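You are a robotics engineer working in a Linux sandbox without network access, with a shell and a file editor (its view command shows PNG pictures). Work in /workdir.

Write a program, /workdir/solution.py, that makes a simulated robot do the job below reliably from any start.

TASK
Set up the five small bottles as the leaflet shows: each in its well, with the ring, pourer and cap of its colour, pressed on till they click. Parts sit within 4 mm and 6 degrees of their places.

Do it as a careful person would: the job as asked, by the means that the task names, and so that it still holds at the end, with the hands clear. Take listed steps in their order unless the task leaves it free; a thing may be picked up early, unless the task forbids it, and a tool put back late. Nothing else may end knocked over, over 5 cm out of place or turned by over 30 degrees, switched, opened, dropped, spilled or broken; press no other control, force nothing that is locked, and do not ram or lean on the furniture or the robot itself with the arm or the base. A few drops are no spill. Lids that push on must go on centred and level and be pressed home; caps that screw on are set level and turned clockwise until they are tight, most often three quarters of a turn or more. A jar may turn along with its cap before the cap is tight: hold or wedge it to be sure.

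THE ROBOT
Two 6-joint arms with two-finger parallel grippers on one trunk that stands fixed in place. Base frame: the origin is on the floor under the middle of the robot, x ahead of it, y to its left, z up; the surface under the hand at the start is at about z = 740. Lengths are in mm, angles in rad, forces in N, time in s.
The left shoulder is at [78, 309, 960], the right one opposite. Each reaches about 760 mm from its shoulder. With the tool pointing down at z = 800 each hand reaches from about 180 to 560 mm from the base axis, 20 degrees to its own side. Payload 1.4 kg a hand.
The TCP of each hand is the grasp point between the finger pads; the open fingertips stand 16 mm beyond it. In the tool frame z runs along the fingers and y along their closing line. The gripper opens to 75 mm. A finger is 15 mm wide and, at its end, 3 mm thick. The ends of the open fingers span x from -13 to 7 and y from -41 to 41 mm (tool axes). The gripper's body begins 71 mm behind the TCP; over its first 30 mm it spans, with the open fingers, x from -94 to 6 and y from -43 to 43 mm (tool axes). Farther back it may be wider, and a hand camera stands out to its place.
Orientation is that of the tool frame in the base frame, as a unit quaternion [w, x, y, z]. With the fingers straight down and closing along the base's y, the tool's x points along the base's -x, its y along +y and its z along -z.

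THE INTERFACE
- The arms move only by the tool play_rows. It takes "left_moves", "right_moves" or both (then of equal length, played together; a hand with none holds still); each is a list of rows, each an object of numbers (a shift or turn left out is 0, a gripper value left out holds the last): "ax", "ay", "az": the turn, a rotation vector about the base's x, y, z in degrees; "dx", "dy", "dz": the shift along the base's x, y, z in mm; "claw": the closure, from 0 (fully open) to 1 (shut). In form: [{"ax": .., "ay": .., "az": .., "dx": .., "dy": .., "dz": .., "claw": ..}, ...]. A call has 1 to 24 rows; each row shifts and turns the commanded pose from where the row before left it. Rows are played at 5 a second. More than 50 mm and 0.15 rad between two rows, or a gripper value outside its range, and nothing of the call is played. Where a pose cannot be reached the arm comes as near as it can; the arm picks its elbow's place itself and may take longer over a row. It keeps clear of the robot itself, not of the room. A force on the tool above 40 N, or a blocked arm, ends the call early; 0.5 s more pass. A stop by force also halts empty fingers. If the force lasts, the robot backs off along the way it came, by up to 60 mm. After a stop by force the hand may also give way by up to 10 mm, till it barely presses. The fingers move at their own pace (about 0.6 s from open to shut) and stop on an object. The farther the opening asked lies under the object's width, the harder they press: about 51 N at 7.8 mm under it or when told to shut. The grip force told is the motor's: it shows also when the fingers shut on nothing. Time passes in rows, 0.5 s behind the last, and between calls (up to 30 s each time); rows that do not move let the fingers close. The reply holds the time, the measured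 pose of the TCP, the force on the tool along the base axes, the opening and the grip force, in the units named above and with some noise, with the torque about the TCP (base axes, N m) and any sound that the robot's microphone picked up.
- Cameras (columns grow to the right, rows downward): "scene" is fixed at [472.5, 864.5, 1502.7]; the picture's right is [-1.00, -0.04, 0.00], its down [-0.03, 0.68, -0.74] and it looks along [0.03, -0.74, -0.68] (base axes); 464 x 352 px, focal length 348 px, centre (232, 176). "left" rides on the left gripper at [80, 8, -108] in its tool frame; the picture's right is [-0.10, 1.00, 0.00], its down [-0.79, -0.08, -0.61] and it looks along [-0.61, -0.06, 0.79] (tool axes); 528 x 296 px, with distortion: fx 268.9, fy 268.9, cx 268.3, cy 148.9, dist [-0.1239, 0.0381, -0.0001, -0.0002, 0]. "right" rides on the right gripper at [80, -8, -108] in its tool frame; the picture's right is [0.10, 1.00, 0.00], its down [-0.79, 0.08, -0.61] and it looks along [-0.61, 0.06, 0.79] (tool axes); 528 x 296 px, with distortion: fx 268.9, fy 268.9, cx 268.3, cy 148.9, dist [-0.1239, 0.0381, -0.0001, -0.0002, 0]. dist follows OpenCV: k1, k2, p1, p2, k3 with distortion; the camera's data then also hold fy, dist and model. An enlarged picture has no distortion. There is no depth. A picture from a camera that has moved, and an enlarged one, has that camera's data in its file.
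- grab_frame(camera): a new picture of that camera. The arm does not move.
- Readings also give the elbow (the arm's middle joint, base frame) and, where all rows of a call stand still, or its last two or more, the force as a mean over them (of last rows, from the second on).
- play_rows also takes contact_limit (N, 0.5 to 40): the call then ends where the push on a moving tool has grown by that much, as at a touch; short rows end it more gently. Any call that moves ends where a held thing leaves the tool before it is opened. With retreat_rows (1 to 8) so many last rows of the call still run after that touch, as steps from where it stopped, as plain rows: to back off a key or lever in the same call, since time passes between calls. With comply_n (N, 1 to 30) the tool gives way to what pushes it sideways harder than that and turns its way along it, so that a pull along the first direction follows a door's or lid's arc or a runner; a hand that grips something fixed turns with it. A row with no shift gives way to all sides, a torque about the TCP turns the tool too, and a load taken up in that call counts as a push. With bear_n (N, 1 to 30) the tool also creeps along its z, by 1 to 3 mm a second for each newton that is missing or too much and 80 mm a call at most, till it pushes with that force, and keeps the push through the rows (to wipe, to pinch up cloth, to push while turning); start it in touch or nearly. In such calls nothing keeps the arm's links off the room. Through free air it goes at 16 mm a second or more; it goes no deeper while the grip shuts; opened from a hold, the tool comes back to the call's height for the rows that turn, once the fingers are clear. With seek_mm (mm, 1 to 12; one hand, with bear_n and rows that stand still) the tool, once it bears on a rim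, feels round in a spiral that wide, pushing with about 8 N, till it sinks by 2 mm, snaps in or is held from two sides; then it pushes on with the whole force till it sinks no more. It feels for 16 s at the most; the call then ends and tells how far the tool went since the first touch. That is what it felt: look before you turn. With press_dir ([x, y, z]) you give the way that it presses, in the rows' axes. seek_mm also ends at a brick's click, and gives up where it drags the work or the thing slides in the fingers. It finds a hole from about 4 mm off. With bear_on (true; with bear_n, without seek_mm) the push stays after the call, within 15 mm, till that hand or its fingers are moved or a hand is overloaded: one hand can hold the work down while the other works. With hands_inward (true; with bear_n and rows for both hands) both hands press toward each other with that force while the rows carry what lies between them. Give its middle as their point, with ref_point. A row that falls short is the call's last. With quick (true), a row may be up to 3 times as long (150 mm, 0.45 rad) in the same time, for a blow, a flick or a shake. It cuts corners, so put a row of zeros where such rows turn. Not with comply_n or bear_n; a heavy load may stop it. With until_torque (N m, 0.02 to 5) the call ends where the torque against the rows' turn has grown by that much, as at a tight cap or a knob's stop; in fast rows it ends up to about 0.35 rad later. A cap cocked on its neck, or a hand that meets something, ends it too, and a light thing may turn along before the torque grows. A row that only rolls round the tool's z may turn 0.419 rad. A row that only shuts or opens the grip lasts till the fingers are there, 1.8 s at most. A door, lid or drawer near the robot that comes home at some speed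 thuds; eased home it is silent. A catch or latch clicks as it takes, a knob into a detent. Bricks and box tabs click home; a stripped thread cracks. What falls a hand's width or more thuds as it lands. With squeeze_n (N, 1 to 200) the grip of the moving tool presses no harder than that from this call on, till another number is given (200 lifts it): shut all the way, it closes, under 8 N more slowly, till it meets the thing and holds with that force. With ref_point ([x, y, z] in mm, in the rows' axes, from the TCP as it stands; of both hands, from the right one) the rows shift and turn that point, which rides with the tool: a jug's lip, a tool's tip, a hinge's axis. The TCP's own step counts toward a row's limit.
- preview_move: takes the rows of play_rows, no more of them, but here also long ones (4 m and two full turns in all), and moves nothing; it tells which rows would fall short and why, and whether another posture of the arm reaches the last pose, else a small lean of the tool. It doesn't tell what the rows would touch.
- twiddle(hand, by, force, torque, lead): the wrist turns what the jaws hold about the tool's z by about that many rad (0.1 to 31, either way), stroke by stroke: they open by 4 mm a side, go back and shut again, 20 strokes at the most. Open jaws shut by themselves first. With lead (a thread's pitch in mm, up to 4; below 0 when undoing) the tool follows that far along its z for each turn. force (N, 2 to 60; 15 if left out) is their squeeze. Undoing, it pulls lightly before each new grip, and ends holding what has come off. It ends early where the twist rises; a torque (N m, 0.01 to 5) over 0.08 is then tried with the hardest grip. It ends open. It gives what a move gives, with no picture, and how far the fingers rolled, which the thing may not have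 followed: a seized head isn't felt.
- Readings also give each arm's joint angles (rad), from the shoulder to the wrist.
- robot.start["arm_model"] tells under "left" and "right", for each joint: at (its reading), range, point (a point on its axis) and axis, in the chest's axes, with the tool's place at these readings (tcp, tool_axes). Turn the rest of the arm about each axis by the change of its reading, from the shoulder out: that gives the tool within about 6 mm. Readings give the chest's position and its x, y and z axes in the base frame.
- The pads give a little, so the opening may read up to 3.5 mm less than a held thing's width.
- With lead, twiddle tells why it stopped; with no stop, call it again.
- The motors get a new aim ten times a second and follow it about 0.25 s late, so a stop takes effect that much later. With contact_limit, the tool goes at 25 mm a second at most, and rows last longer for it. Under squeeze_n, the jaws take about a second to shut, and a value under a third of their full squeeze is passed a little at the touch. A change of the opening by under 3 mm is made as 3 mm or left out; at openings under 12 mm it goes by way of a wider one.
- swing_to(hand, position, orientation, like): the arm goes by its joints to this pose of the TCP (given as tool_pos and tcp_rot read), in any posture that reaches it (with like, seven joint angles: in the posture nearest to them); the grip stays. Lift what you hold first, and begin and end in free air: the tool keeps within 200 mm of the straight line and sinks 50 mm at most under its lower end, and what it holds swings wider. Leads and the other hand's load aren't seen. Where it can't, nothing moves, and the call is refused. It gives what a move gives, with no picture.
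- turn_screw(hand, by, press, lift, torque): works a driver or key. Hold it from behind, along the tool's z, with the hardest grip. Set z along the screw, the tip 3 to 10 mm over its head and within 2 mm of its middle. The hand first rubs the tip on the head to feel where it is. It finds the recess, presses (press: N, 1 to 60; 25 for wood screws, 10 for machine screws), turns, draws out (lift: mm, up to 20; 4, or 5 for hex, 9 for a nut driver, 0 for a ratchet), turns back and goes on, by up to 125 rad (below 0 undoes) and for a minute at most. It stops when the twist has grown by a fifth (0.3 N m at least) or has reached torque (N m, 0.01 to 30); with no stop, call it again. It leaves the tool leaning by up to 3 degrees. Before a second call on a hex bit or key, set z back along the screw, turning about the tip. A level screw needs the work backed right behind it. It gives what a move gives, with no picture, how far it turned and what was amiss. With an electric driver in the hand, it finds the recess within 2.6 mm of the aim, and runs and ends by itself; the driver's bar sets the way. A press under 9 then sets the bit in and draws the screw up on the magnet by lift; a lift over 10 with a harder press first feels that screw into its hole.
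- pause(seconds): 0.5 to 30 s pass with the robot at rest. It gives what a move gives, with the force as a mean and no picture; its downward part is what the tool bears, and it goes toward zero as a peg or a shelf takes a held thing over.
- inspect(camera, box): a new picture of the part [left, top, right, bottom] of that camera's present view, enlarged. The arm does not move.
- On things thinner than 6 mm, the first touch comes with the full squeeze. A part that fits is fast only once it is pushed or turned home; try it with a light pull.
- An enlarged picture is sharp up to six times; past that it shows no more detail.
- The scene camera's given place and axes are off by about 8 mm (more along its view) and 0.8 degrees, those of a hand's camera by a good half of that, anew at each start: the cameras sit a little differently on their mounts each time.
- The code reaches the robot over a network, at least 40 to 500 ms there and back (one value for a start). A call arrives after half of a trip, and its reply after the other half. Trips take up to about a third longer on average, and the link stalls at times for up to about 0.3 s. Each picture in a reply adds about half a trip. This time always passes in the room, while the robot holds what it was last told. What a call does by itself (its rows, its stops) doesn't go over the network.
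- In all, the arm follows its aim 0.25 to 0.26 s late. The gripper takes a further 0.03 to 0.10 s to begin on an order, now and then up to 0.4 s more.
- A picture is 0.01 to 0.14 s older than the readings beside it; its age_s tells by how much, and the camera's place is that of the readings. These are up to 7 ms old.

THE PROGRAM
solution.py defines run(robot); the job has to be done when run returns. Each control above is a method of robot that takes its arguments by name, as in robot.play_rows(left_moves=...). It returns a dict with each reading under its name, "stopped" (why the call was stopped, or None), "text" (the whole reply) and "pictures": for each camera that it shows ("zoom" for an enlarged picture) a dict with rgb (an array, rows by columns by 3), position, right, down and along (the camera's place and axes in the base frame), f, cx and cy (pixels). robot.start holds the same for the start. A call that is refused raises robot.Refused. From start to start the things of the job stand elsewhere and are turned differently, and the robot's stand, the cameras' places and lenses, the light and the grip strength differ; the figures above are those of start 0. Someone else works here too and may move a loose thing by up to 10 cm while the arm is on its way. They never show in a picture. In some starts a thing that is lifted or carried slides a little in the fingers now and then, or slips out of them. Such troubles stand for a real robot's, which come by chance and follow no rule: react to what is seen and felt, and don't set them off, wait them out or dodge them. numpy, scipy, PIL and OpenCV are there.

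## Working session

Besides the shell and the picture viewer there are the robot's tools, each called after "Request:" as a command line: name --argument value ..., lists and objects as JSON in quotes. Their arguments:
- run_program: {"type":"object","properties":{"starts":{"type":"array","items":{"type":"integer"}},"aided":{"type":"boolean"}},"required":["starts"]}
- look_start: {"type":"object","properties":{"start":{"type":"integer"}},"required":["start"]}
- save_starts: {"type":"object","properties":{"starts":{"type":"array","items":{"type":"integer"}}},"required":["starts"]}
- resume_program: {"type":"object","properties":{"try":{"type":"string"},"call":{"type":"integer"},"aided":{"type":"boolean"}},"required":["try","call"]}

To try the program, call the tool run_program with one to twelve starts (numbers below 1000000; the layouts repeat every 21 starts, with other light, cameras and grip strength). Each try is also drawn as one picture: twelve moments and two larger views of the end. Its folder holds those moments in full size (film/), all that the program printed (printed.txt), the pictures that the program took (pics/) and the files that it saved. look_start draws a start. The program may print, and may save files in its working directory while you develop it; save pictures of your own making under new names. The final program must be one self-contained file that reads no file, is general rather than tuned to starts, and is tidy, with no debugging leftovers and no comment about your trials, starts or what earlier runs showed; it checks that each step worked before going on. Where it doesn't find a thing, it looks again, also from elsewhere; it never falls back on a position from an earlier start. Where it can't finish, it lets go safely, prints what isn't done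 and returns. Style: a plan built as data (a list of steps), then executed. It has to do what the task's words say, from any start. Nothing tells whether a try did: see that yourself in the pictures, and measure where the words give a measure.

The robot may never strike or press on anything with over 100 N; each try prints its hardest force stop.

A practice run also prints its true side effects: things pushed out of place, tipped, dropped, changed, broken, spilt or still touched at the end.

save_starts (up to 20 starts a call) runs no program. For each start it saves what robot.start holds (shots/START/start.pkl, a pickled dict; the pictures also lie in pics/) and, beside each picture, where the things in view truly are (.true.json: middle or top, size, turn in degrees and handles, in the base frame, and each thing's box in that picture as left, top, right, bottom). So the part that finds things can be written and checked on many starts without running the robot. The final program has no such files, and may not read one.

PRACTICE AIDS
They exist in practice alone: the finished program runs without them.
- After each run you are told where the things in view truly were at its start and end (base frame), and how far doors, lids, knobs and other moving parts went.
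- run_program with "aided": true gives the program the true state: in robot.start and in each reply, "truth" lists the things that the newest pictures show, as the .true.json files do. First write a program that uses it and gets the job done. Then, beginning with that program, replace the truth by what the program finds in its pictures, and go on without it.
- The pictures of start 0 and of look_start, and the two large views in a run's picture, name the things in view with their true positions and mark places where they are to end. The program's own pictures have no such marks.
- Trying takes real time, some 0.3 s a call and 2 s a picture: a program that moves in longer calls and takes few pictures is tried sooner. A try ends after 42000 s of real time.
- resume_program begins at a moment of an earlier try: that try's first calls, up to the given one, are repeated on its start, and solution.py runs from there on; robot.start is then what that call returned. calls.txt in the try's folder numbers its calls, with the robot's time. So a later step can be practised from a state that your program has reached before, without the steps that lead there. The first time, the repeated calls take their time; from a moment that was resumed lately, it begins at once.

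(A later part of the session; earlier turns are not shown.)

```bash
cd /workdir && cat src/a_geometry.py src/b_arm.py
```

```text
"""Sets up five small bottles in their rack, each with the ring, pourer and cap of its colour."""
import os

os.environ.setdefault('OMP_NUM_THREADS', '1')
os.environ.setdefault('OPENBLAS_NUM_THREADS', '1')

import itertools
from collections import Counter
from contextlib import suppress
from dataclasses import dataclass, replace
from functools import cached_property

import cv2
import numpy as np
from scipy import ndimage, optimize
from scipy.spatial.transform import Rotation

# ---------------------------------------------------------------- geometry (mm, rad, N)

DEG = np.pi / 180
UP = np.array([0.0, 0.0, 1.0])
TABLE, RACK_TOP, BLOCK_TOP, WELL_FLOOR, WELL_PITCH = 740.0, 766.0, 768.0, 745.5, 72.0


class Trouble(Exception):
    """An attempt did not work out; the step may be tried again."""


class Moved(Trouble):
    """A part is not where it was thought to be."""


class Blocked(Trouble):
    """A step cannot be taken while the other things lie as they do."""


def norm(v):
    return float(np.linalg.norm(v))


def unit(v):
    return np.asarray(v, float) / (norm(v) + 1e-12)


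def rot(vector):
    return cv2.Rodrigues(np.asarray(vector, float))[0]


def rotvec(matrix):
    return Rotation.from_matrix(matrix).as_rotvec()


def rot_x(a):
    c, s = np.cos(a), np.sin(a)
    return np.array([[1, 0, 0], [0, c, -s], [0, s, c]])


def rot_y(a):
    c, s = np.cos(a), np.sin(a)
    return np.array([[c, 0, s], [0, 1, 0], [-s, 0, c]])


def rot_z(a):
    c, s = np.cos(a), np.sin(a)
    return np.array([[c, -s, 0], [s, c, 0], [0, 0, 1]])


def pose(rotation, position):
    frame = np.eye(4)
    frame[:3, :3], frame[:3, 3] = rotation, position
    return frame


def inverse(frame):
    return pose(frame[:3, :3].T, -frame[:3, :3].T @ frame[:3, 3])


def apply(frame, points):
    return np.asarray(points, float) @ frame[:3, :3].T + frame[:3, 3]


def shifted(frame, shift):
    return pose(frame[:3, :3], frame[:3, 3] + shift)


def backed(tool, distance):
    return shifted(tool, -distance * tool[:3, 2])


def between(a, b, share):
    turn = rot(rotvec(b[:3, :3] @ a[:3, :3].T) * share)
    return pose(turn @ a[:3, :3], a[:3, 3] + (b[:3, 3] - a[:3, 3]) * share)


def angle(a, b):
    return float(np.arccos(np.clip(unit(a) @ unit(b), -1, 1)))


def triad(first, second):
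    third = unit(np.cross(first, second))
    return np.column_stack([first, np.cross(third, first), third])


def heading(v):
    return float(np.arctan2(v[1], v[0]))


def level(azimuth):
    return np.array([np.cos(azimuth), np.sin(azimuth), 0.0])


def wrap(a):
    return (a + np.pi) % (2 * np.pi) - np.pi


def tool_axes(azimuth, tilt, roll=0.0):
    """Fingers down, then tilted towards the azimuth, then rolled about their own length."""
    return rot_z(azimuth) @ rot_y(-tilt) @ np.diag([-1.0, 1.0, -1.0]) @ rot_z(roll)
# ---------------------------------------------------------------- the arms

SIDES = {'left': 1, 'right': -1}
JOINT_MIN = np.array([-2.583, -1.535, 0.35, -1.535, 0.035, -2.059])
JOINT_MAX = np.array([3.019, 2.059, 3.054, 1.535, 3.106, 2.059])
STIFFNESS = np.array([80e3, 80e3, 80e3, 10e3, 10e3, 10e3])      # N mm / rad
LINK_WEIGHTS = np.array([14.4, 9.6, 4.5, 3.9, 6.9])
UPPER_ARM, FOREARM, ELBOW_KINK = 264.0, np.hypot(245, 60), np.arctan2(60, 245)
PARK = np.array([-55, -15, 104, 66, 90, 0]) * DEG
FULL_GAP = 75.0


def arm_foot(side):
    return np.array([60.0, 300.0 * side, 919.1])


def chain(side, q):
    """The tool's frame, and a point on each joint's axis with that axis, as designed."""
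    r1 = rot_z(-side * q[0])
    r2 = r1 @ rot_y(q[1])
    r3 = r1 @ rot_y(q[1] + q[2] - np.pi / 2)
    r4 = r1 @ rot_y(q[1] + q[2] + q[3] - np.pi / 2)
    r5 = r4 @ rot_z(side * (q[4] - np.pi / 2))
    r6 = r5 @ rot_x(-side * q[5])
    points = np.cumsum([arm_foot(side), r1 @ (20, 0, 40.9), r2[:, 2] * 264, r3 @ (245, 0, 60),
                        r4[:, 0] * 74, (0, 0, 0)], axis=0)
    axes = np.array([-side * UP, r1[:, 1], r1[:, 1], r1[:, 1], side * r4[:, 2], -side * r5[:, 0]])
    return pose(r6[:, ::-1] * (-1, 1, 1), points[4] + r6 @ (166.3, 0, -44)), points, axes


def jacobian(side, q, point=(0, 0, 0)):
    """Motion of a point of the tool (rows 0-2) and the tool's turn (rows 3-5) for each joint."""
    tool, points, axes = chain(side, q)
    return np.vstack([np.cross(axes, apply(tool, point) - points).T, axes.T])


def own_weight_torque(side, q):
    tool, points, axes = chain(side, q)
    centres = np.vstack([(points[1:4] + points[2:5]) / 2, apply(tool, [(-44, 0, -150), (-44, 0, -100)])])
    arms = centres[None] - points[:, None]
    torque = (arms[..., 0] * axes[:, 1:2] - arms[..., 1] * axes[:, :1]) * LINK_WEIGHTS
    return np.triu(torque, -1).sum(axis=1)


def wrist_place(q):
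    """How far out from the shoulder, and how far above it, the wrist's first joint is."""
    bent = q[1] + q[2] - ELBOW_KINK
    return UPPER_ARM * np.array([np.sin(q[1]), np.cos(q[1])]) + FOREARM * np.array([np.sin(bent), np.cos(bent)])


def shoulder_and_elbow(out, high):
    """Inverse of wrist_place() with the elbow up; None beyond reach."""
    cosine = (out ** 2 + high ** 2 - UPPER_ARM ** 2 - FOREARM ** 2) / (2 * UPPER_ARM * FOREARM)
    if abs(cosine) > 1:
        return None
    bend = np.arccos(cosine)
    return np.arctan2(out, high) - np.arctan2(FOREARM * np.sin(bend), UPPER_ARM + FOREARM * cosine), bend + ELBOW_KINK


def joints_for(side, tool):
    """Inverse of chain(); None beyond reach."""
    wrist = apply(tool, (-44, 0, -166.3)) - (60, 300 * side, 960)
    azimuth = heading(wrist)
    local = rot_z(-azimuth) @ tool[:3, :3]
    yaw = np.arcsin(np.clip(local[1, 2], -1, 1))
    pitch = np.arctan2(-local[2, 2], local[0, 2])
    rest = (rot_y(pitch) @ rot_z(yaw)).T @ local
    angles = shoulder_and_elbow(np.hypot(wrist[0], wrist[1]) - 20 - 74 * np.cos(pitch), wrist[2] + 74 * np.sin(pitch))
    if angles is None:
        return None
    shoulder, elbow = angles
    return np.array([-side * azimuth, shoulder, elbow, pitch - shoulder - elbow + np.pi / 2,
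                     np.pi / 2 + side * yaw, -side * np.arctan2(rest[2, 1], rest[1, 1])])


class Build:
    """How one arm and its camera differ from the design; the numbers are fitted to pictures."""
    ZEROS, GIVE, BASE, MOUNT = slice(0, 6), slice(6, 10), slice(10, 16), slice(16, 22)
    USUAL = np.r_[0, 0, 0.4, 0, 0, 0, np.array([0.05, 0.0, 0.28, 1.0]) / 1e3, 0, 0, 0, 0, -0.8, np.zeros(7)] * DEG
    SPREAD = np.r_[np.array([0.5, 1, 1.5, 3, 3, 3]) * DEG, np.array([0.03, 0.1, 0.3, 0.4]) * DEG / 1e3,
                   [6, 6, 3], np.array([0.5, 1, 0.3]) * DEG, [0.6, 0.3, 0.7], np.array([0.4, 0.4, 0.3]) * DEG]

    def __init__(self, side, numbers):
        self.side, self.numbers = side, numbers
        base, shift = self.numbers[self.BASE], self.numbers[self.MOUNT]
        turn = rot(base[3:])
        self.base = pose(turn, arm_foot(side) + base[:3] - turn @ arm_foot(side))
        self.mount_error = pose(rot(shift[3:]), shift[:3])

    def bend(self, q, torque):
        """How far the links stand from the readings, under their weight and an extra torque."""
        return self.numbers[self.ZEROS] + np.r_[0, self.numbers[self.GIVE], 0] * (own_weight_torque(self.side, q) + torque)

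    def tool(self, q, torque=0.0):
        """Where the tool truly is at these readings."""
        return self.base @ chain(self.side, q + self.bend(q, torque))[0]


class Arm:
    """One arm, driven joint by joint so that friction and load can be allowed for."""

    def __init__(self, robot, name):
        self.robot, self.name, self.side = robot, name, SIDES[name]
        self.held, self.weight = None, 0.0      # the part in the fingers, in the tool's frame, and what they bear
        self.lag_error = np.zeros((2, 6))
        self.sounds = ''
        self.read(robot.start)
        self.aim = chain(self.side, self.q)[0]  # the commanded pose
        self.hindered = False                   # if so, that pose is known only roughly
        self.usual = Build.USUAL.copy()
        self.build = Build(self.side, self.usual)
        self.lens = Lens(robot.start['pictures'][name])
        self.mount = inverse(self.aim) @ camera_frame(robot.start['pictures'][name])
        self.gains = np.ones(3, np.float32)

    def read(self, reply, turned=True):
        """Takes over a reply's readings; the joint angles are refined by the finer tool reading.

        While the first joint is not driven, its reading only wanders in the play of its gear."""
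        q = np.delete(np.array(reply[self.name + '_joint angles'], float), 2)
        w, x, y, z = reply[self.name + '_tcp_rot']
        tool = chain(self.side, q)[0]
        off = np.r_[reply[self.name + '_tool_pos'] - tool[:3, 3],
                    rotvec(Rotation.from_quat([x, y, z, w]).as_matrix() @ tool[:3, :3].T)]
        trust = np.repeat([1 / 0.08, 1 / 0.001], 3)
        slopes = jacobian(self.side, q) * trust[:, None]
        self.reading = q + np.linalg.solve(slopes.T @ slopes + np.eye(6) / 0.0006 ** 2, slopes.T @ (off * trust))
        steady = not turned and abs(self.reading[0] - self.q[0]) < 0.3 * DEG
        self.q = np.r_[self.q[0] if steady else self.reading[0], self.reading[1:]]
        self.gap = float(reply[self.name + '_finger_gap'])
        self.sounds += ''.join(line for line in reply.get('text', '').splitlines() if line.startswith('heard'))

    def load_torque(self, q):
        return -self.weight * jacobian(self.side, q, self.held.middle)[2] if self.weight else np.zeros(6)

    def tool_at(self, q):
        return self.build.tool(q, self.load_torque(q))

    @property
    def tool(self):
        return self.tool_at(self.q)

    @property
    def parked(self):
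        return np.abs(self.q - PARK).max() < 0.2

    @property
    def camera_in_tool(self):
        return self.build.mount_error @ self.mount

    @property
    def outward(self):
        """The level direction of the plane in which the arm bends."""
        return self.build.base[:3, :3] @ level(-self.side * (self.q[0] + self.build.numbers[0]))

    def solve(self, tool, margin=0.05, rounds=2):
        """The readings at which the tool is truly at this pose; None if they are out of range."""
        links = joints_for(self.side, inverse(self.build.base) @ tool)
        if links is None:
            return None
        q = links - self.build.numbers[Build.ZEROS]
        for _ in range(rounds):
            q = links - self.build.bend(q, self.load_torque(q))
        return q if np.all((q > JOINT_MIN + margin) & (q < JOINT_MAX - margin)) else None

    def lags(self, q):
        """How far each command must lead its joint to move it backwards (row 0) or forwards (row 1)."""
        load = self.load_torque(q)
        torque = np.abs(own_weight_torque(self.side, q) + load) / 1e3
        friction = (np.array([0.3, 0.15, 0.35, 0.35, 0.38, 0.35]) + np.array([0, 0.085, 0.06, 0.08, 0.08, 0]) * torque) * DEG
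        return np.array([-friction, friction]) - load / STIFFNESS + self.lag_error

    def command(self, q, direction=0.0):
        """The command that rests the joints at q, or drags them there in the given directions."""
        back, forward = self.lags(q)
        return q + (back + forward) / 2 + direction * (forward - back) / 2

    def send(self, commands, closure=None):
        rows, turned = [], np.abs(np.array(commands)[:, 0] - self.command(self.q)[0]).max() > 0.15 * DEG
        for q in commands:
            goal = chain(self.side, np.clip(q, JOINT_MIN - 0.05 * np.eye(6)[2], JOINT_MAX))[0]
            shift, turn = goal[:3, 3] - self.aim[:3, 3], rotvec(goal[:3, :3] @ self.aim[:3, :3].T)
            count = int(max(norm(shift) / 48, norm(turn) / 0.145)) + 1
            step = np.r_[shift, turn / DEG] / count
            rows += [dict(zip(('dx', 'dy', 'dz', 'ax', 'ay', 'az'), map(float, step))) for _ in range(count)]
            self.aim = goal
        if closure is not None:
            rows.append({'claw': float(closure)})
        for first in range(0, len(rows), 24):
            reply = self.robot.play_rows(**{self.name + '_moves': rows[first:first + 24]})
            self.read(reply, turned)
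            if reply['stopped']:
                self.aim = chain(self.side, self.reading)[0]
                self.give_up(f"was stopped: {reply['stopped']}")
            if 'out of reach' in reply['text']:
                self.restart()
                self.give_up('fell short')

    def give_up(self, why):
        self.hindered = True
        raise Trouble(f'the {self.name} arm {why}')

    def restart(self):
        """Gives an absolute command, the present pose, after which relative rows are exact again."""
        aim = chain(self.side, self.command(self.q))[0]
        x, y, z, w = Rotation.from_matrix(aim[:3, :3]).as_quat().tolist()
        with suppress(self.robot.Refused):
            self.read(self.robot.swing_to(hand=self.name, position=aim[:3, 3].tolist(), orientation=[w, x, y, z],
                                          like=np.insert(self.q, 2, 0).tolist()))
            self.aim, self.hindered = aim, False

    def follow(self, path, speed=40.0):
        """Runs through a list of joint vectors, with soft ends, at about so many mm a row.

        Only slow moves may touch anything. Fast ones have to arrive, and teach the joints' friction."""
        path = np.array([self.q] + list(path))
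        tools = [chain(self.side, q)[0] for q in path]
        lengths = np.cumsum([0] + [max(norm(b[:3, 3] - a[:3, 3]), 330 * norm(rotvec(b[:3, :3] @ a[:3, :3].T)),
                                       300 * np.abs(qb - qa).max(), 1e-6)
                                   for a, b, qa, qb in zip(tools, tools[1:], path, path[1:])])
        for count in itertools.count(1):
            steps = np.minimum(np.minimum(np.arange(1, count + 1), np.arange(count, 0, -1)) / 3, 1)
            if steps.sum() * speed >= lengths[-1]:
                break
        marks = np.cumsum(steps) / steps.sum() * lengths[-1]
        stops = np.array([np.interp(marks, lengths, joint) for joint in path.T]).T
        direction, anchor, commands = np.zeros(6), path[0], []
        for q in stops:
            moves = np.abs(q - anchor) > 0.1 * DEG
            direction, anchor = np.where(moves, np.sign(q - anchor), direction), np.where(moves, q, anchor)
            commands.append(self.command(q, direction))
        self.send(commands)
        if speed > 10:
            if np.abs(path[-1] - self.q).max() > 3 * DEG:
                self.give_up('did not arrive')
            miss = np.clip(path[-1] - self.q, -DEG / 2, DEG / 2)
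            for joint in np.flatnonzero((np.abs(path[-1] - path[max(0, len(path) - 4)]) > DEG) & (direction != 0)):
                self.lag_error[int(direction[joint] > 0), joint] += 0.25 * miss[joint]

    def line(self, goal, speed=20.0, planar=False):
        """Goes straight to a tool pose; if planar, only the joints that bend the arm in its plane take part."""
        start = self.tool
        count = int(max(norm(goal[:3, 3] - start[:3, 3]) / 15, norm(rotvec(goal[:3, :3] @ start[:3, :3].T)) / 0.08)) + 1
        path = [self.solve(between(start, goal, k / count), 0.0) for k in range(1, count + 1)]
        if path[-1] is None:
            raise Trouble(f'the {self.name} arm cannot go straight there')
        moving = np.array([not planar, True, True, True, not planar, not planar])
        self.follow([np.where(moving, q, self.q) for q in path if q is not None], speed)

    def rest(self):
        self.send([self.command(self.q)])

    def nudge(self, change):
        """Moves only the joints named by a small change; friction holds the others exactly."""
        self.send([self.command(self.q + change, np.sign(change))])

    def trim(self, error, tolerance, point=(0, 0, 0)):
        """One fine step against a small position error, made with the shoulder and the wrist alone."""
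        slopes = jacobian(self.side, self.q, point)[:3, [1, 3, 4]]
        steps = np.linalg.solve(slopes.T @ slopes + 30 ** 2 * np.eye(3), slopes.T @ error)
        effect = np.abs(steps) * np.linalg.norm(slopes, axis=0)
        change = np.zeros(6)
        change[[1, 3, 4]] = np.where(effect >= min(0.6 * tolerance, effect.max()), steps, 0)
        self.nudge(change)

    def settle(self, goal, tolerance=1.2, tries=6):
        """Brings the TCP to within the tolerance of a pose that it is already near."""
        for _ in range(tries):
            tool = self.tool
            error = goal[:3, 3] - tool[:3, 3]
            askew = norm(rotvec(goal[:3, :3] @ tool[:3, :3].T)) > 2 * DEG
            if norm(error) < tolerance and not askew:
                return True
            if norm(error) > 5 or askew:
                self.line(goal, 10)
            else:
                self.trim(error, tolerance)
        return False

    def align(self, goal, point, tolerance):
        """Brings a point of the tool onto the way along which the shoulder would lower it through its goal."""
        for _ in range(8):
            error = apply(goal, point) - apply(self.tool, point)
            way = unit(jacobian(self.side, self.q, point)[:3, 1])
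            along = error @ way
            if norm(error) > 12:
                self.give_up('strayed')
            if norm(error - along * way) < tolerance and abs(along) < 4:
                return
            self.trim(error - 0.7 * along * way * (abs(along) < 4), tolerance, point)

    def lowered(self, q, distance):
        """The posture that the shoulder alone, the smoothest way down, makes of q."""
        return q + np.eye(6)[1] * distance / abs(jacobian(self.side, q)[2, 1])

    def set_gap(self, gap):
        self.send([self.command(self.q)], closure=np.clip(1 - gap / FULL_GAP, 0, 1))

    def push(self, q, force, point=(0, 0, 0), rows=2):
        """Holds posture q against a resistance, with a force at a point of the tool and no other."""
        start = joints_for(self.side, self.aim)
        goal = self.command(q) + jacobian(self.side, q, point)[:3].T @ force / STIFFNESS
        self.send([start + (goal - start) * k / rows for k in range(1, rows + 1)])
```

```bash
cd /workdir && cat src/c_vision.py
```

```text
# ---------------------------------------------------------------- pictures and shapes

# The order of the wells on the leaflet and on the rack's strip, from left to right.
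COLOURS = ('orange', 'red', 'purple', 'green', 'blue')
# How clearly a pixel has a colour (above 0 maybe, above 1 surely), from log(red / green) and log(blue / green).
TINTS = {
    'orange': lambda u, v, light: np.where(light > 175, np.minimum((u - 0.36) / 0.3, (-v - 0.1 - 0.28 * u) / 0.4),
                                           np.minimum((u - 0.54) / 0.15, (-v - 0.2 - 0.28 * u) / 0.3)),
    'red': lambda u, v, light: np.minimum((u - 0.34 + 0.9 * np.minimum(v + 0.05, 0)) / 0.45,
                                          np.minimum(v + 0.22 + 0.28 * u, 0.14 - v) / 0.1),
    'purple': lambda u, v, light: np.minimum((v - 0.16) / 0.25, (u - 0.06) / 0.15),
    'green': lambda u, v, light: np.minimum((-u - 0.14) / 0.3, (0.2 * u - v - 0.1) / 0.1),
    'blue': lambda u, v, light: np.minimum((v - 0.1) / 0.25, (0.03 - u) / 0.15),
}
DARKEST = {'orange': 48, 'red': 36, 'purple': 12, 'green': 12, 'blue': 12}      # the rack is a dark orange
TABLE_RGB = np.array([205.0, 193.0, 163.0])
SURE, LIKELY = 0.8, 0.66        # scores of recognise()
FLOORS = (TABLE, WELL_FLOOR, RACK_TOP, BLOCK_TOP)


@dataclass(frozen=True)
class Shape:
    """A turned part. Heights run along its axis, from the face on which it sits when fitted."""
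    coloured: np.ndarray    # convex pieces of its coloured outline, three (height, radius) circles each
    middle: float           # the height of the middle of that outline
    solid: tuple            # (from, to, radius) cylinders that make up all of it
    rests: tuple            # (height of its origin, rise of its axis) for the ways in which it can rest


SHAPES = {
    'bottle': Shape(np.array([[(26, 25.1), (60, 25.1), (100, 25.1)]]), 63,
                    ((0, 112, 25.2), (112, 126, 20), (126, 154, 12)), ((0, 90), (25, 0))),
    'ring': Shape(np.array([[(0, 18.7), (15.4, 18.7), (16, 18.1)]]), 8,
                  ((0, 16, 18.7),), ((0, 90), (18.7, 0))),
    'pourer': Shape(np.array([[(-20, 6.1), (-16, 6.5), (2, 6.5)], [(0, 15.3), (2, 15.3), (4, 15.3)],
                              [(2, 10.8), (8, 10.8), (16, 10.8)]]
                             + [[(z - 1.4, 6.5), (z, 8.2), (z + 1.4, 6.5)] for z in (-14.5, -10.55, -6.6, -2.65)]), 0,
                    ((-20, 0, 8.2), (0, 4, 15.3), (4, 16, 10.8), (16, 41, 4.8)), ((15.8, -18), (20, 90))),
    'cap': Shape(np.array([[(0, 9.3), (3, 9.3), (4, 8.4)], [(0, 8.45), (29, 8.0), (31, 5.0)]]), 15,
                 ((0, 31, 9.0),), ((9.3, -2), (0, 90), (31, -90))),
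}


def camera_frame(picture):
    u, _, v = np.linalg.svd(np.array([picture['right'], picture['down'], picture['along']], float).T)
    return pose(u @ v, picture['position'])


class Lens:
    def __init__(self, picture):
        self.f, self.centre = picture['f'], np.array([picture['cx'], picture['cy']]) - 0.5
        self.bend = (0.0, 0.0) if picture.get('dist') is None else picture['dist'][:2]
        self.size = np.array(picture['rgb'].shape[1::-1])

    def stretch(self, xy):
        square = (xy * xy).sum(-1, keepdims=True)
        return 1 + self.bend[0] * square + self.bend[1] * square ** 2

    def rays(self, pixels):
        """Where the pixels' rays meet the plane at depth 1."""
        xy = seen = (np.asarray(pixels, float) - self.centre) / self.f
        for _ in range(8):
            xy = seen / self.stretch(xy)
        return xy

    def pixels(self, camera, points):
        local = (np.asarray(points, float) - camera[:3, 3]) @ camera[:3, :3]
        xy = np.where(local[..., 2:] > 1, np.clip(local[..., :2] / np.maximum(local[..., 2:], 1), -3, 3), 3)
        return xy * self.stretch(xy) * self.f + self.centre

    def shows(self, pixels, border=0):
        return np.all((pixels >= border) & (pixels <= self.size - 1 - border), axis=-1)


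class Viewpoint:
    """The readings at which a picture was taken; its place follows the arm's latest calibration."""

    def __init__(self, arm, picture):
        self.arm, self.q, self.torque = arm, arm.q.copy(), arm.load_torque(arm.q)
        self.mount = inverse(chain(arm.side, arm.reading)[0]) @ camera_frame(picture)

    def camera(self, build=None):
        build = build or self.arm.build
        return build.tool(self.q, self.torque) @ build.mount_error @ self.mount


def filled(mask, share):
    """A mask without its holes, and without inlets whose radius is under this share of its size."""
    radius = share * np.sqrt(np.count_nonzero(mask)) + 0.5
    grown = cv2.distanceTransform(1 - mask, cv2.DIST_L2, cv2.DIST_MASK_PRECISE) <= radius
    closed = mask | (cv2.distanceTransform(grown.astype(np.uint8), cv2.DIST_L2, cv2.DIST_MASK_PRECISE) > radius)
    return cv2.drawContours(closed, cv2.findContours(closed, cv2.RETR_EXTERNAL, cv2.CHAIN_APPROX_SIMPLE)[0], -1, 1, -1)


class Picture:
    """A new picture of a hand's camera, whole or enlarged."""

    def __init__(self, arm, box=None):
        if box is None:
            data = arm.robot.grab_frame(camera=arm.name)['pictures'][arm.name]
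        else:
            data = arm.robot.inspect(camera=arm.name, box=[int(v) for v in box])['pictures']['zoom']
        self.arm, self.lens, self.viewpoint = arm, Lens(data), Viewpoint(arm, data)
        self.raw = np.asarray(data['rgb'])
        self.develop()

    def develop(self):
        """Takes over the arm's latest calibration."""
        self.camera = self.viewpoint.camera()
        self.forget()

    def forget(self):
        for name in ('image', 'tint'):
            self.__dict__.pop(name, None)

    @cached_property
    def image(self):
        return cv2.GaussianBlur(self.raw * self.arm.gains, (0, 0), 0.7)

    @cached_property
    def tint(self):
        red, green, blue = cv2.split(np.log(self.image + 5))
        return red - green, blue - green, self.image[..., 0]

    def pixels(self, points):
        return self.lens.pixels(self.camera, points)

    def directions(self, pixels):
        xy = self.lens.rays(pixels)
        return np.concatenate([xy, np.ones_like(xy[..., :1])], -1) @ self.camera[:3, :3].T

    def at_height(self, pixels, height):
        """Where the pixels' rays meet a level plane."""
        rays = self.directions(pixels)
        return self.camera[:3, 3] + rays * (height - self.camera[2, 3]) / np.minimum(rays[..., 2:], -1e-3)

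    def sample(self, pixels, layer=None):
        pixels = pixels.astype(np.float32)
        return cv2.remap(self.image if layer is None else layer, pixels[..., 0], pixels[..., 1], cv2.INTER_LINEAR,
                         borderMode=cv2.BORDER_REPLICATE)

    def blobs(self, colour, least=12):
        """Masks of the patches of one colour, with their holes and the inlets of print and gloss filled."""
        strength = np.minimum(TINTS[colour](*self.tint), (self.image.max(2) - DARKEST[colour]) / 12)
        count, labels, stats, _ = cv2.connectedComponentsWithStats((strength > 0).astype(np.uint8))
        areas, cores = stats[:, cv2.CC_STAT_AREA], np.bincount(labels[strength > 1], minlength=count)
        masks, taken = [], np.zeros(labels.shape, np.uint8)
        for label in sorted(np.flatnonzero((areas >= least) & (cores >= np.maximum(3, 0.1 * areas))), key=lambda k: -areas[k]):
            mask = (labels == label).astype(np.uint8)
            if label == 0 or taken[mask > 0].mean() > 0.5:
                continue
            masks.append(filled(mask, 0.075))
            taken |= masks[-1]
        return masks

    def outline(self, mask, count=140):
        """Rays through a mask's edge, to a fraction of a pixel, and the colour just outside each."""
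        points, normals = [], []
        for contour in cv2.findContours(mask, cv2.RETR_EXTERNAL, cv2.CHAIN_APPROX_NONE)[0]:
            line = ndimage.gaussian_filter1d(contour[:, 0].astype(float), 1.5, axis=0, mode='wrap')
            along = np.roll(line, -2, 0) - np.roll(line, 2, 0)
            points.append(line)
            normals.append(along[:, ::-1] * (-1, 1) / (np.linalg.norm(along, axis=1, keepdims=True) + 1e-9))
        points, normals = np.vstack(points + [np.zeros((0, 2))]), np.vstack(normals + [np.zeros((0, 2))])
        keep = np.flatnonzero(self.lens.shows(points, 4))
        if len(keep) < 8:
            return np.zeros((0, 2)), np.zeros((0, 3))
        keep = keep[np.unique(np.linspace(0, len(keep) - 1, count).astype(int))]
        points, normals, steps = points[keep], normals[keep], np.arange(-3, 4.01, 0.5)
        colours = self.sample(points[:, None] + normals[:, None] * steps[:, None])
        change = ((colours[:, 2:] - colours[:, :-2]) ** 2).sum(2) * np.exp(-((steps[1:-1] - 0.5) / 3) ** 2)
        change = np.maximum(change - 0.5 * change.max(1, keepdims=True), 0) + 1e-9
        return self.lens.rays(points + normals * (change @ steps[1:-1] / change.sum(1))[:, None]), colours[:, -1]


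def balance(picture):
    """Sets a camera's gains so that the table top, the commonest bright surface, has its own colour."""
    pixels = picture.raw[:picture.raw.shape[0] // 2].reshape(-1, 3).astype(float)
    value = pixels.max(1)
    bright = pixels[(value >= np.percentile(value, 65)) & (pixels.min(1) > 0.56 * value)]
    if len(bright) > 2000:
        picture.arm.gains = (TABLE_RGB / np.median(bright, axis=0)).astype(np.float32)
        picture.develop()


FAN = np.linspace(0, 2 * np.pi, 72, endpoint=False)


def tangents(pieces, origins, axes):
    """Lines that touch the outline of each convex piece, for several poses in the camera's frame."""
    centres = origins[:, None, None] + pieces[..., :1] * axes[:, None, None]
    discs = (np.eye(3) - axes[:, :, None] * axes[:, None])[:, None, None] * pieces[..., 1, None, None] ** 2
    conics = discs - centres[..., None] * centres[..., None, :]
    conics = conics / conics[..., 2:, 2:]
    middle = conics[..., :2, 2]
    spread = middle[..., None] * middle[..., None, :] - conics[..., :2, :2]

    def support(angles):
        c, s = np.cos(angles)[:, :, None], np.sin(angles)[:, :, None]
        square = spread[..., 0, :1] * c * c + 2 * spread[..., 0, 1:] * c * s + spread[..., 1, 1:] * s * s
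        return middle[..., :1] * c + middle[..., 1:] * s + np.sqrt(np.maximum(square, 0))

    angles = np.broadcast_to(FAN, centres.shape[:2] + FAN.shape)
    reach = support(angles)
    lead = reach[:, :, :-1] - reach[:, :, 1:]
    after = np.roll(lead, -1, 3)
    crossing = FAN + FAN[1] * np.clip(lead / (lead - after + 1e-15), 0, 1)
    flanks = np.concatenate([np.take_along_axis(crossing, flip.argmax(3)[..., None], 3)[..., 0]
                             for flip in ((lead < 0) & (after >= 0), (lead >= 0) & (after < 0))], 2)
    angles = np.concatenate([angles, flanks], 2)
    return np.stack([np.cos(angles), np.sin(angles), -np.concatenate([reach.max(2), support(flanks).max(2)], 2)], 3)


def outside(kind, camera, origins, axes, rays, nearby=False):
    """How far outside a part's coloured outline each ray passes (at depth 1), for each pose.

    With nearby, all poses are taken to be next to the first, which is much faster."""
    origins, axes = (np.atleast_2d(origins) - camera[:3, 3]) @ camera[:3, :3], np.atleast_2d(axes) @ camera[:3, :3]
    rays, pieces = np.c_[rays, np.ones(len(rays))], SHAPES[kind].coloured

    def distance(some):
        lines = tangents(some, origins, axes)
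        if not nearby:
            return (lines @ rays.T).max(2).min(1)
        first = lines[0] @ rays.T
        piece = first.max(1).argmin(0)
        return (lines[:, piece, first.argmax(1)[piece, np.arange(len(rays))]] * rays).sum(2)

    result = distance(pieces)
    if kind == 'bottle':        # A label is a band: the end that faces the camera is open.
        eye = -origins[0] @ axes[0]
        for end, faces in ((pieces[:, :1], eye < pieces[0, 0, 0]), (pieces[:, 2:], eye > pieces[0, 2, 0])):
            if faces:
                result = np.maximum(result, -distance(np.repeat(end, 3, axis=1)))
    return result


@dataclass
class Fit:
    kind: str
    origin: np.ndarray
    axis: np.ndarray
    misfit: float = 1.0         # 0 if all outline points lie on the model, 1 if none do
    covered: float = 0.0        # mm of outline that agree with the model
    spread: np.ndarray = None   # covariance of the middle
    rest: tuple = None          # the height of its origin and the rise of its axis, where it is known to rest

    @property
    def middle(self):
        return self.origin + SHAPES[self.kind].middle * self.axis

    @property
    def convincing(self):
        return self.misfit < 0.5 and self.covered > {'bottle': 42, 'cap': 20}.get(self.kind, 32)

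    def moved(self, frame):
        return replace(self, origin=apply(frame, self.origin), axis=frame[:3, :3] @ self.axis)

    def rested(self, middle):
        """This part exactly as it must rest, with its middle over the given place."""
        height, rise = self.rest
        axis = level(heading(self.axis)) * np.cos(rise) + UP * np.sin(rise)
        return replace(self, origin=np.r_[(middle - SHAPES[self.kind].middle * axis)[:2], height], axis=axis)


def fit_outline(picture, rays, guess, shift, swing, rise, coarse=3.0, across=None, pivot=None):
    """Fits a part's pose to outline rays. The guess is trusted to within shift (mm along the base axes, at the
    pivot's height), swing (rad, about the vertical or towards 'across') and rise (rad, at right angles to that)."""
    height, camera = SHAPES[guess.kind].middle if pivot is None else pivot, picture.camera
    anchor = guess.origin + height * guess.axis
    depth = (guess.middle - camera[:3, 3]) @ camera[:3, 2]
    if across is None:
        across = np.cross(UP, guess.axis) if abs(guess.axis[2]) < 0.9 else camera[:3, 0]
    second = unit(np.cross(guess.axis, across))
    tilts = np.array([np.cross(second, guess.axis), second])
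    prior = np.diag(1 / np.r_[np.broadcast_to(shift, 3), swing, rise] ** 2)
    probes = np.vstack([np.zeros(5), np.diag([0.01, 0.01, 0.01, 5e-4, 5e-4])])
    fine = max(0.1, 0.45 * depth / picture.lens.f)
    state = np.zeros(5)
    for scale in np.geomspace(max(coarse, fine), fine, 4):
        for _ in range(4):
            states = state + probes
            axes = guess.axis + states[:, 3:] @ tilts
            axes /= np.linalg.norm(axes, axis=1, keepdims=True)
            gaps = outside(guess.kind, camera, anchor + states[:, :3] - height * axes, axes, rays, True) * depth
            slopes = (gaps[1:] - gaps[0]).T / probes[1:].sum(1)
            weights = min(1, 30 / len(rays)) / (1 + (gaps[0] / (2 * scale)) ** 2) ** 2 / scale ** 2
            information = slopes.T @ (slopes * weights[:, None]) + prior
            step = np.linalg.solve(information, slopes.T @ (weights * gaps[0]) + prior @ state)
            state -= step
            if np.abs(slopes @ step).max() < 0.15 * scale:
                break
    axis = unit(guess.axis + state[3:] @ tilts)
    origin = anchor + state[:3] - height * axis
    gaps = outside(guess.kind, camera, origin, axis, rays)[0] * depth
    agree = np.abs(gaps) < 3 * fine + 0.2
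    spacing = np.median(np.linalg.norm(np.diff(rays, axis=0), axis=1)) * depth
    return Fit(guess.kind, origin, axis, float(np.mean(gaps ** 2 / (gaps ** 2 + (2 * fine + 0.2) ** 2))),
               agree.sum() * spacing, np.linalg.inv(information)[:3, :3])


def overlap(picture, fit, mask):
    """The share that a mask and a part's outline have in common, as far as the picture goes."""
    left, top, width, height = cv2.boundingRect(mask)
    pixels = np.stack(np.meshgrid(np.linspace(left - 0.6 * width, left + 1.6 * width, 48),
                                  np.linspace(top - 0.6 * height, top + 1.6 * height, 48)), 2).reshape(-1, 2)
    pixels = pixels[picture.lens.shows(pixels)].round().astype(int)
    model = outside(fit.kind, picture.camera, fit.origin, fit.axis, picture.lens.rays(pixels))[0] < 0
    seen = mask[pixels[:, 1], pixels[:, 0]] > 0
    return (model & seen).sum() / max((model | seen).sum(), 1)


def recognise(picture, patch, floors, doubt, kinds=tuple(SHAPES)):
    """The resting part that explains a patch best, as (score, fit).

    floors(place) tells at which heights parts can rest; doubt is how far off the picture's own height may be."""
    centre, eye = np.argwhere(patch).mean(0)[::-1], picture.camera[:3, 3]
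    found, outlines = [], {}
    for kind in kinds:
        shape = SHAPES[kind]
        for (lift, rise), floor in itertools.product(shape.rests, FLOORS):
            in_hole = (kind, rise) == ('pourer', 90)
            if in_hole and floor != WELL_FLOOR:
                continue
            inlets = 0.16 if kind == 'bottle' else 0.25 if in_hole else 0       # left by the print, or by the spout
            if inlets not in outlines:
                mask = filled(patch, inlets) if inlets else patch
                outlines[inlets] = mask, picture.outline(mask)[0]
            (mask, rays), rise = outlines[inlets], rise * DEG
            middle = picture.at_height(centre, floor + lift + shape.middle * np.sin(rise))
            depth = (middle - eye) @ picture.camera[:3, 2]
            area = mask.sum() * (depth / picture.lens.f) ** 2 * depth / norm(middle - eye)
            least, most = {'bottle': (900, 5200), 'ring': (380, 1700), 'pourer': (380, 1400), 'cap': (170, 850)}[kind]
            if len(rays) < 12 or not least < area < most or depth > 1000 or floor not in floors(middle):
                continue
            turns = [0.0] if abs(rise) > 1 else np.arange(16) * np.pi / 8
            axes = np.array([level(turn) * np.cos(rise) + UP * np.sin(rise) for turn in turns])
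            costs = np.array([np.minimum(np.abs(outside(kind, picture.camera, middle - shape.middle * axis, axis, rays))
                                         * depth, 6).mean() for axis in axes])
            best = int(costs.argmin())
            if costs[best] > (5.2 if kind == 'bottle' else 3.2):
                continue
            dips = np.where(np.abs((np.arange(len(axes)) - best + 8) % 16 - 8) > 2, costs, np.inf)
            others = {'cap': [(best + 8) % 16], 'pourer': [int(dips.argmin())]}.get(kind, []) if len(axes) > 1 else []
            for axis in axes[[best] + others]:
                guess = Fit(kind, middle - shape.middle * axis, axis)
                fit = fit_outline(picture, rays, guess, (40, 40, doubt), 0.5 if len(axes) > 1 else doubt / 250,
                                  doubt / 250, 8.0 if kind == 'bottle' else 3.0)
                strain = ((fit.middle[2] - middle[2]) / (doubt + 0.015 * (eye[2] - middle[2]))) ** 2 \
                    + ((np.arcsin(fit.axis[2]) - rise) / (0.05 + doubt / 200)) ** 2
                fit.rest = floor + lift, rise
                found.append((overlap(picture, fit, mask) - 0.5 * fit.misfit - 0.01 * strain, fit))
    return max(found, key=lambda item: item[0], default=(0.0, None))


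def zoom_box(lens, pixels, border=1.25, most=6):
    """The part of a camera's view, enlarged at most so many times, that holds these pixels."""
    low, high = pixels.min(0), pixels.max(0)
    share = np.clip(((high - low) * border + 10) / lens.size, 1 / most, 0.98).max()
    half = lens.size * share / 2
    centre = np.clip((low + high) / 2, half, lens.size - half)
    return np.r_[centre - half, centre + half].round()


def rim_points(fit):
    """Points round a part's coloured outline."""
    first = unit(np.cross(fit.axis, (0.31, 0.53, 0.79)))
    circle = np.outer(np.cos(FAN[::6]), first) + np.outer(np.sin(FAN[::6]), np.cross(fit.axis, first))
    circles = SHAPES[fit.kind].coloured.reshape(-1, 2)
    return (fit.origin + circles[:, :1, None] * fit.axis + circles[:, 1:, None] * circle).reshape(-1, 3)


def close_up(arm, fits, border=1.5):
    pixels = arm.lens.pixels(arm.tool @ arm.camera_in_tool, np.vstack([rim_points(fit) for fit in fits]))
    return Picture(arm, zoom_box(arm.lens, np.clip(pixels, 0, arm.lens.size), border))


def refind(picture, colour, guess, shift, swing, rise, reach=6.0, beside=(), **options):
    """Fits a part that is within reach (mm) of where it is expected; it may be partly hidden.

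    Outline that belongs to the parts beside it, or borders on the fingers, is left out."""
    depth = (guess.middle - picture.camera[:3, 3]) @ picture.camera[:3, 2]
    masks = picture.blobs(colour, 25)
    if not masks or depth < 40:
        return None
    rays, behind = picture.outline(np.max(masks, axis=0), 700)
    own = behind.max(1) > 62
    for other in beside if len(rays) else ():
        if (other.middle - picture.camera[:3, 3]) @ picture.camera[:3, 2] > 70:
            own &= outside(other.kind, picture.camera, other.origin, other.axis, rays)[0] * depth > 1.0
    rays, fit = rays[own], None
    for _ in range(3 if len(rays) >= 15 else 0):
        near = rays[np.abs(outside(guess.kind, picture.camera, guess.origin, guess.axis, rays)[0]) * depth < reach]
        if len(near) < 15:
            break
        fit = fit_outline(picture, near[::1 + len(near) // 250], guess, shift, swing, rise, reach / 2, **options)
        if norm(fit.middle - guess.middle) < 0.4 * reach:
            break
        guess = fit
    return fit


# ---------------------------------------------------------------- self-calibration

FINGERTIPS = np.array([(6.2, -38.9, 16), (6.2, 38.9, 16)])


def fingertip_picture(arm):
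    return Picture(arm, zoom_box(arm.lens, arm.lens.pixels(arm.mount, FINGERTIPS), 1.2))


def locate_camera(arm, pictures):
    """Finds where a camera sits from the open fingertips, which are all that stays dark in its pictures."""
    lens, mount = pictures[0].lens, arm.mount
    dark = np.max([picture.raw.max(2) for picture in pictures], axis=0) < 105
    labels = ndimage.label(cv2.morphologyEx(dark.astype(np.uint8), cv2.MORPH_OPEN, np.ones((3, 3))))[0]
    columns, crosses, wanted = np.flatnonzero(labels[-1]), [], []
    for tip in FINGERTIPS if len(columns) else ():
        column = lens.pixels(mount, tip)[0]
        pixels = np.argwhere(labels == labels[-1, columns[np.abs(columns - column).argmin()]])[:, ::-1]
        pixels = pixels[np.abs(pixels[:, 0] - column) < 0.1 * lens.f]
        if len(pixels) < 200:
            return
        rays = np.c_[lens.rays(pixels), np.ones(len(pixels))] @ mount[:3, :3].T
        _, y, z = (mount[:3, 3] + rays * (tip[0] - mount[0, 3]) / rays[:, :1]).T
        end = np.sort(z)[-6]
        crosses.append(np.cross(np.eye(3), unit((tip[0], y[np.abs(z - end + 1.9) < 1.1].mean(), end) - mount[:3, 3])))
        wanted.append(crosses[-1] @ (tip - mount[:3, 3]))
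    if crosses:
        shift = np.linalg.lstsq(np.vstack(crosses), np.concatenate(wanted), rcond=None)[0]
        if norm(shift) < 25:
            arm.usual[Build.MOUNT][:3] = shift
            arm.build = Build(arm.side, arm.usual)


@dataclass
class Sighting:
    colour: str
    viewpoint: Viewpoint
    local: Fit              # in the camera's frame
    score: float

    @property
    def key(self):
        return self.local.kind, self.colour

    @property
    def fit(self):
        return self.local.moved(self.viewpoint.camera())


def calibrate(arms, sightings, rounds=3):
    """Fits both arms' Build so that the sightings of each part agree; gives where the parts are."""
    size = len(Build.USUAL)
    marks = list(dict.fromkeys(s.key for s in sightings))
    views = list(dict.fromkeys(s.viewpoint for s in sightings))
    numbers = np.array([(arm.build.numbers - arm.usual) / Build.SPREAD for arm in arms])
    columns = 2 * size + 3 * len(marks)
    prior = np.zeros((2 * size + 6, columns))
    prior[:2 * size, :2 * size] = np.eye(2 * size)
    prior[2 * size:, Build.BASE], prior[2 * size:, size:][:, Build.BASE] = np.eye(6), -np.eye(6)
    for _ in range(rounds):
        cameras = {}
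        for index, arm in enumerate(arms):
            builds = [Build(arm.side, arm.usual + (numbers[index] + probe) * Build.SPREAD)
                      for probe in np.vstack([np.zeros(size), 1e-3 * np.eye(size)])]
            cameras.update({view: np.array([view.camera(build) for build in builds]) for view in views if view.arm is arm})
        slopes, gaps = np.zeros((len(sightings), 4, columns)), np.zeros((len(sightings), 4))
        for row, sighting in enumerate(sightings):
            frames, first = cameras[sighting.viewpoint], arms.index(sighting.viewpoint.arm) * size
            points = frames[:, :3, :3] @ sighting.local.middle + frames[:, :3, 3]
            ray, mark = unit(points[0] - frames[0, :3, 3]), 2 * size + 3 * marks.index(sighting.key)
            side = unit(np.cross(ray, frames[0, :3, 1]))
            trust = np.array([side / 0.9, np.cross(ray, side) / 0.7, ray / (1 + 0.015 * norm(sighting.local.middle))])
            slopes[row, :3, first:first + size] = trust @ (points[1:] - points[0]).T / 1e-3
            slopes[row, :3, mark:mark + 3], slopes[row, 3, mark + 2] = -trust, 1.0
            gaps[row] = np.r_[trust @ points[0], -sighting.local.rested(points[0]).middle[2]]
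        start = np.r_[numbers.ravel(), np.zeros(3 * len(marks))]
        weights = np.ones(len(sightings))
        for scale in (30, 15, 8, 5, 3, 3, 3, 3):
            system = np.vstack([(slopes * weights[:, None, None]).reshape(-1, columns), prior])
            wanted = -np.r_[(gaps * weights[:, None]).ravel(), prior @ start]
            change = np.linalg.solve(system.T @ system + 1e-9 * np.eye(columns), system.T @ wanted)
            misses = np.linalg.norm(gaps + slopes @ change, axis=1)
            weights = 1 / np.sqrt(1 + (misses / scale) ** 4)
        numbers += change[:2 * size].reshape(2, size)
    for arm, own in zip(arms, numbers):
        arm.build = Build(arm.side, arm.usual + own * Build.SPREAD)
    return dict(zip(marks, change[2 * size:].reshape(-1, 3)))
```

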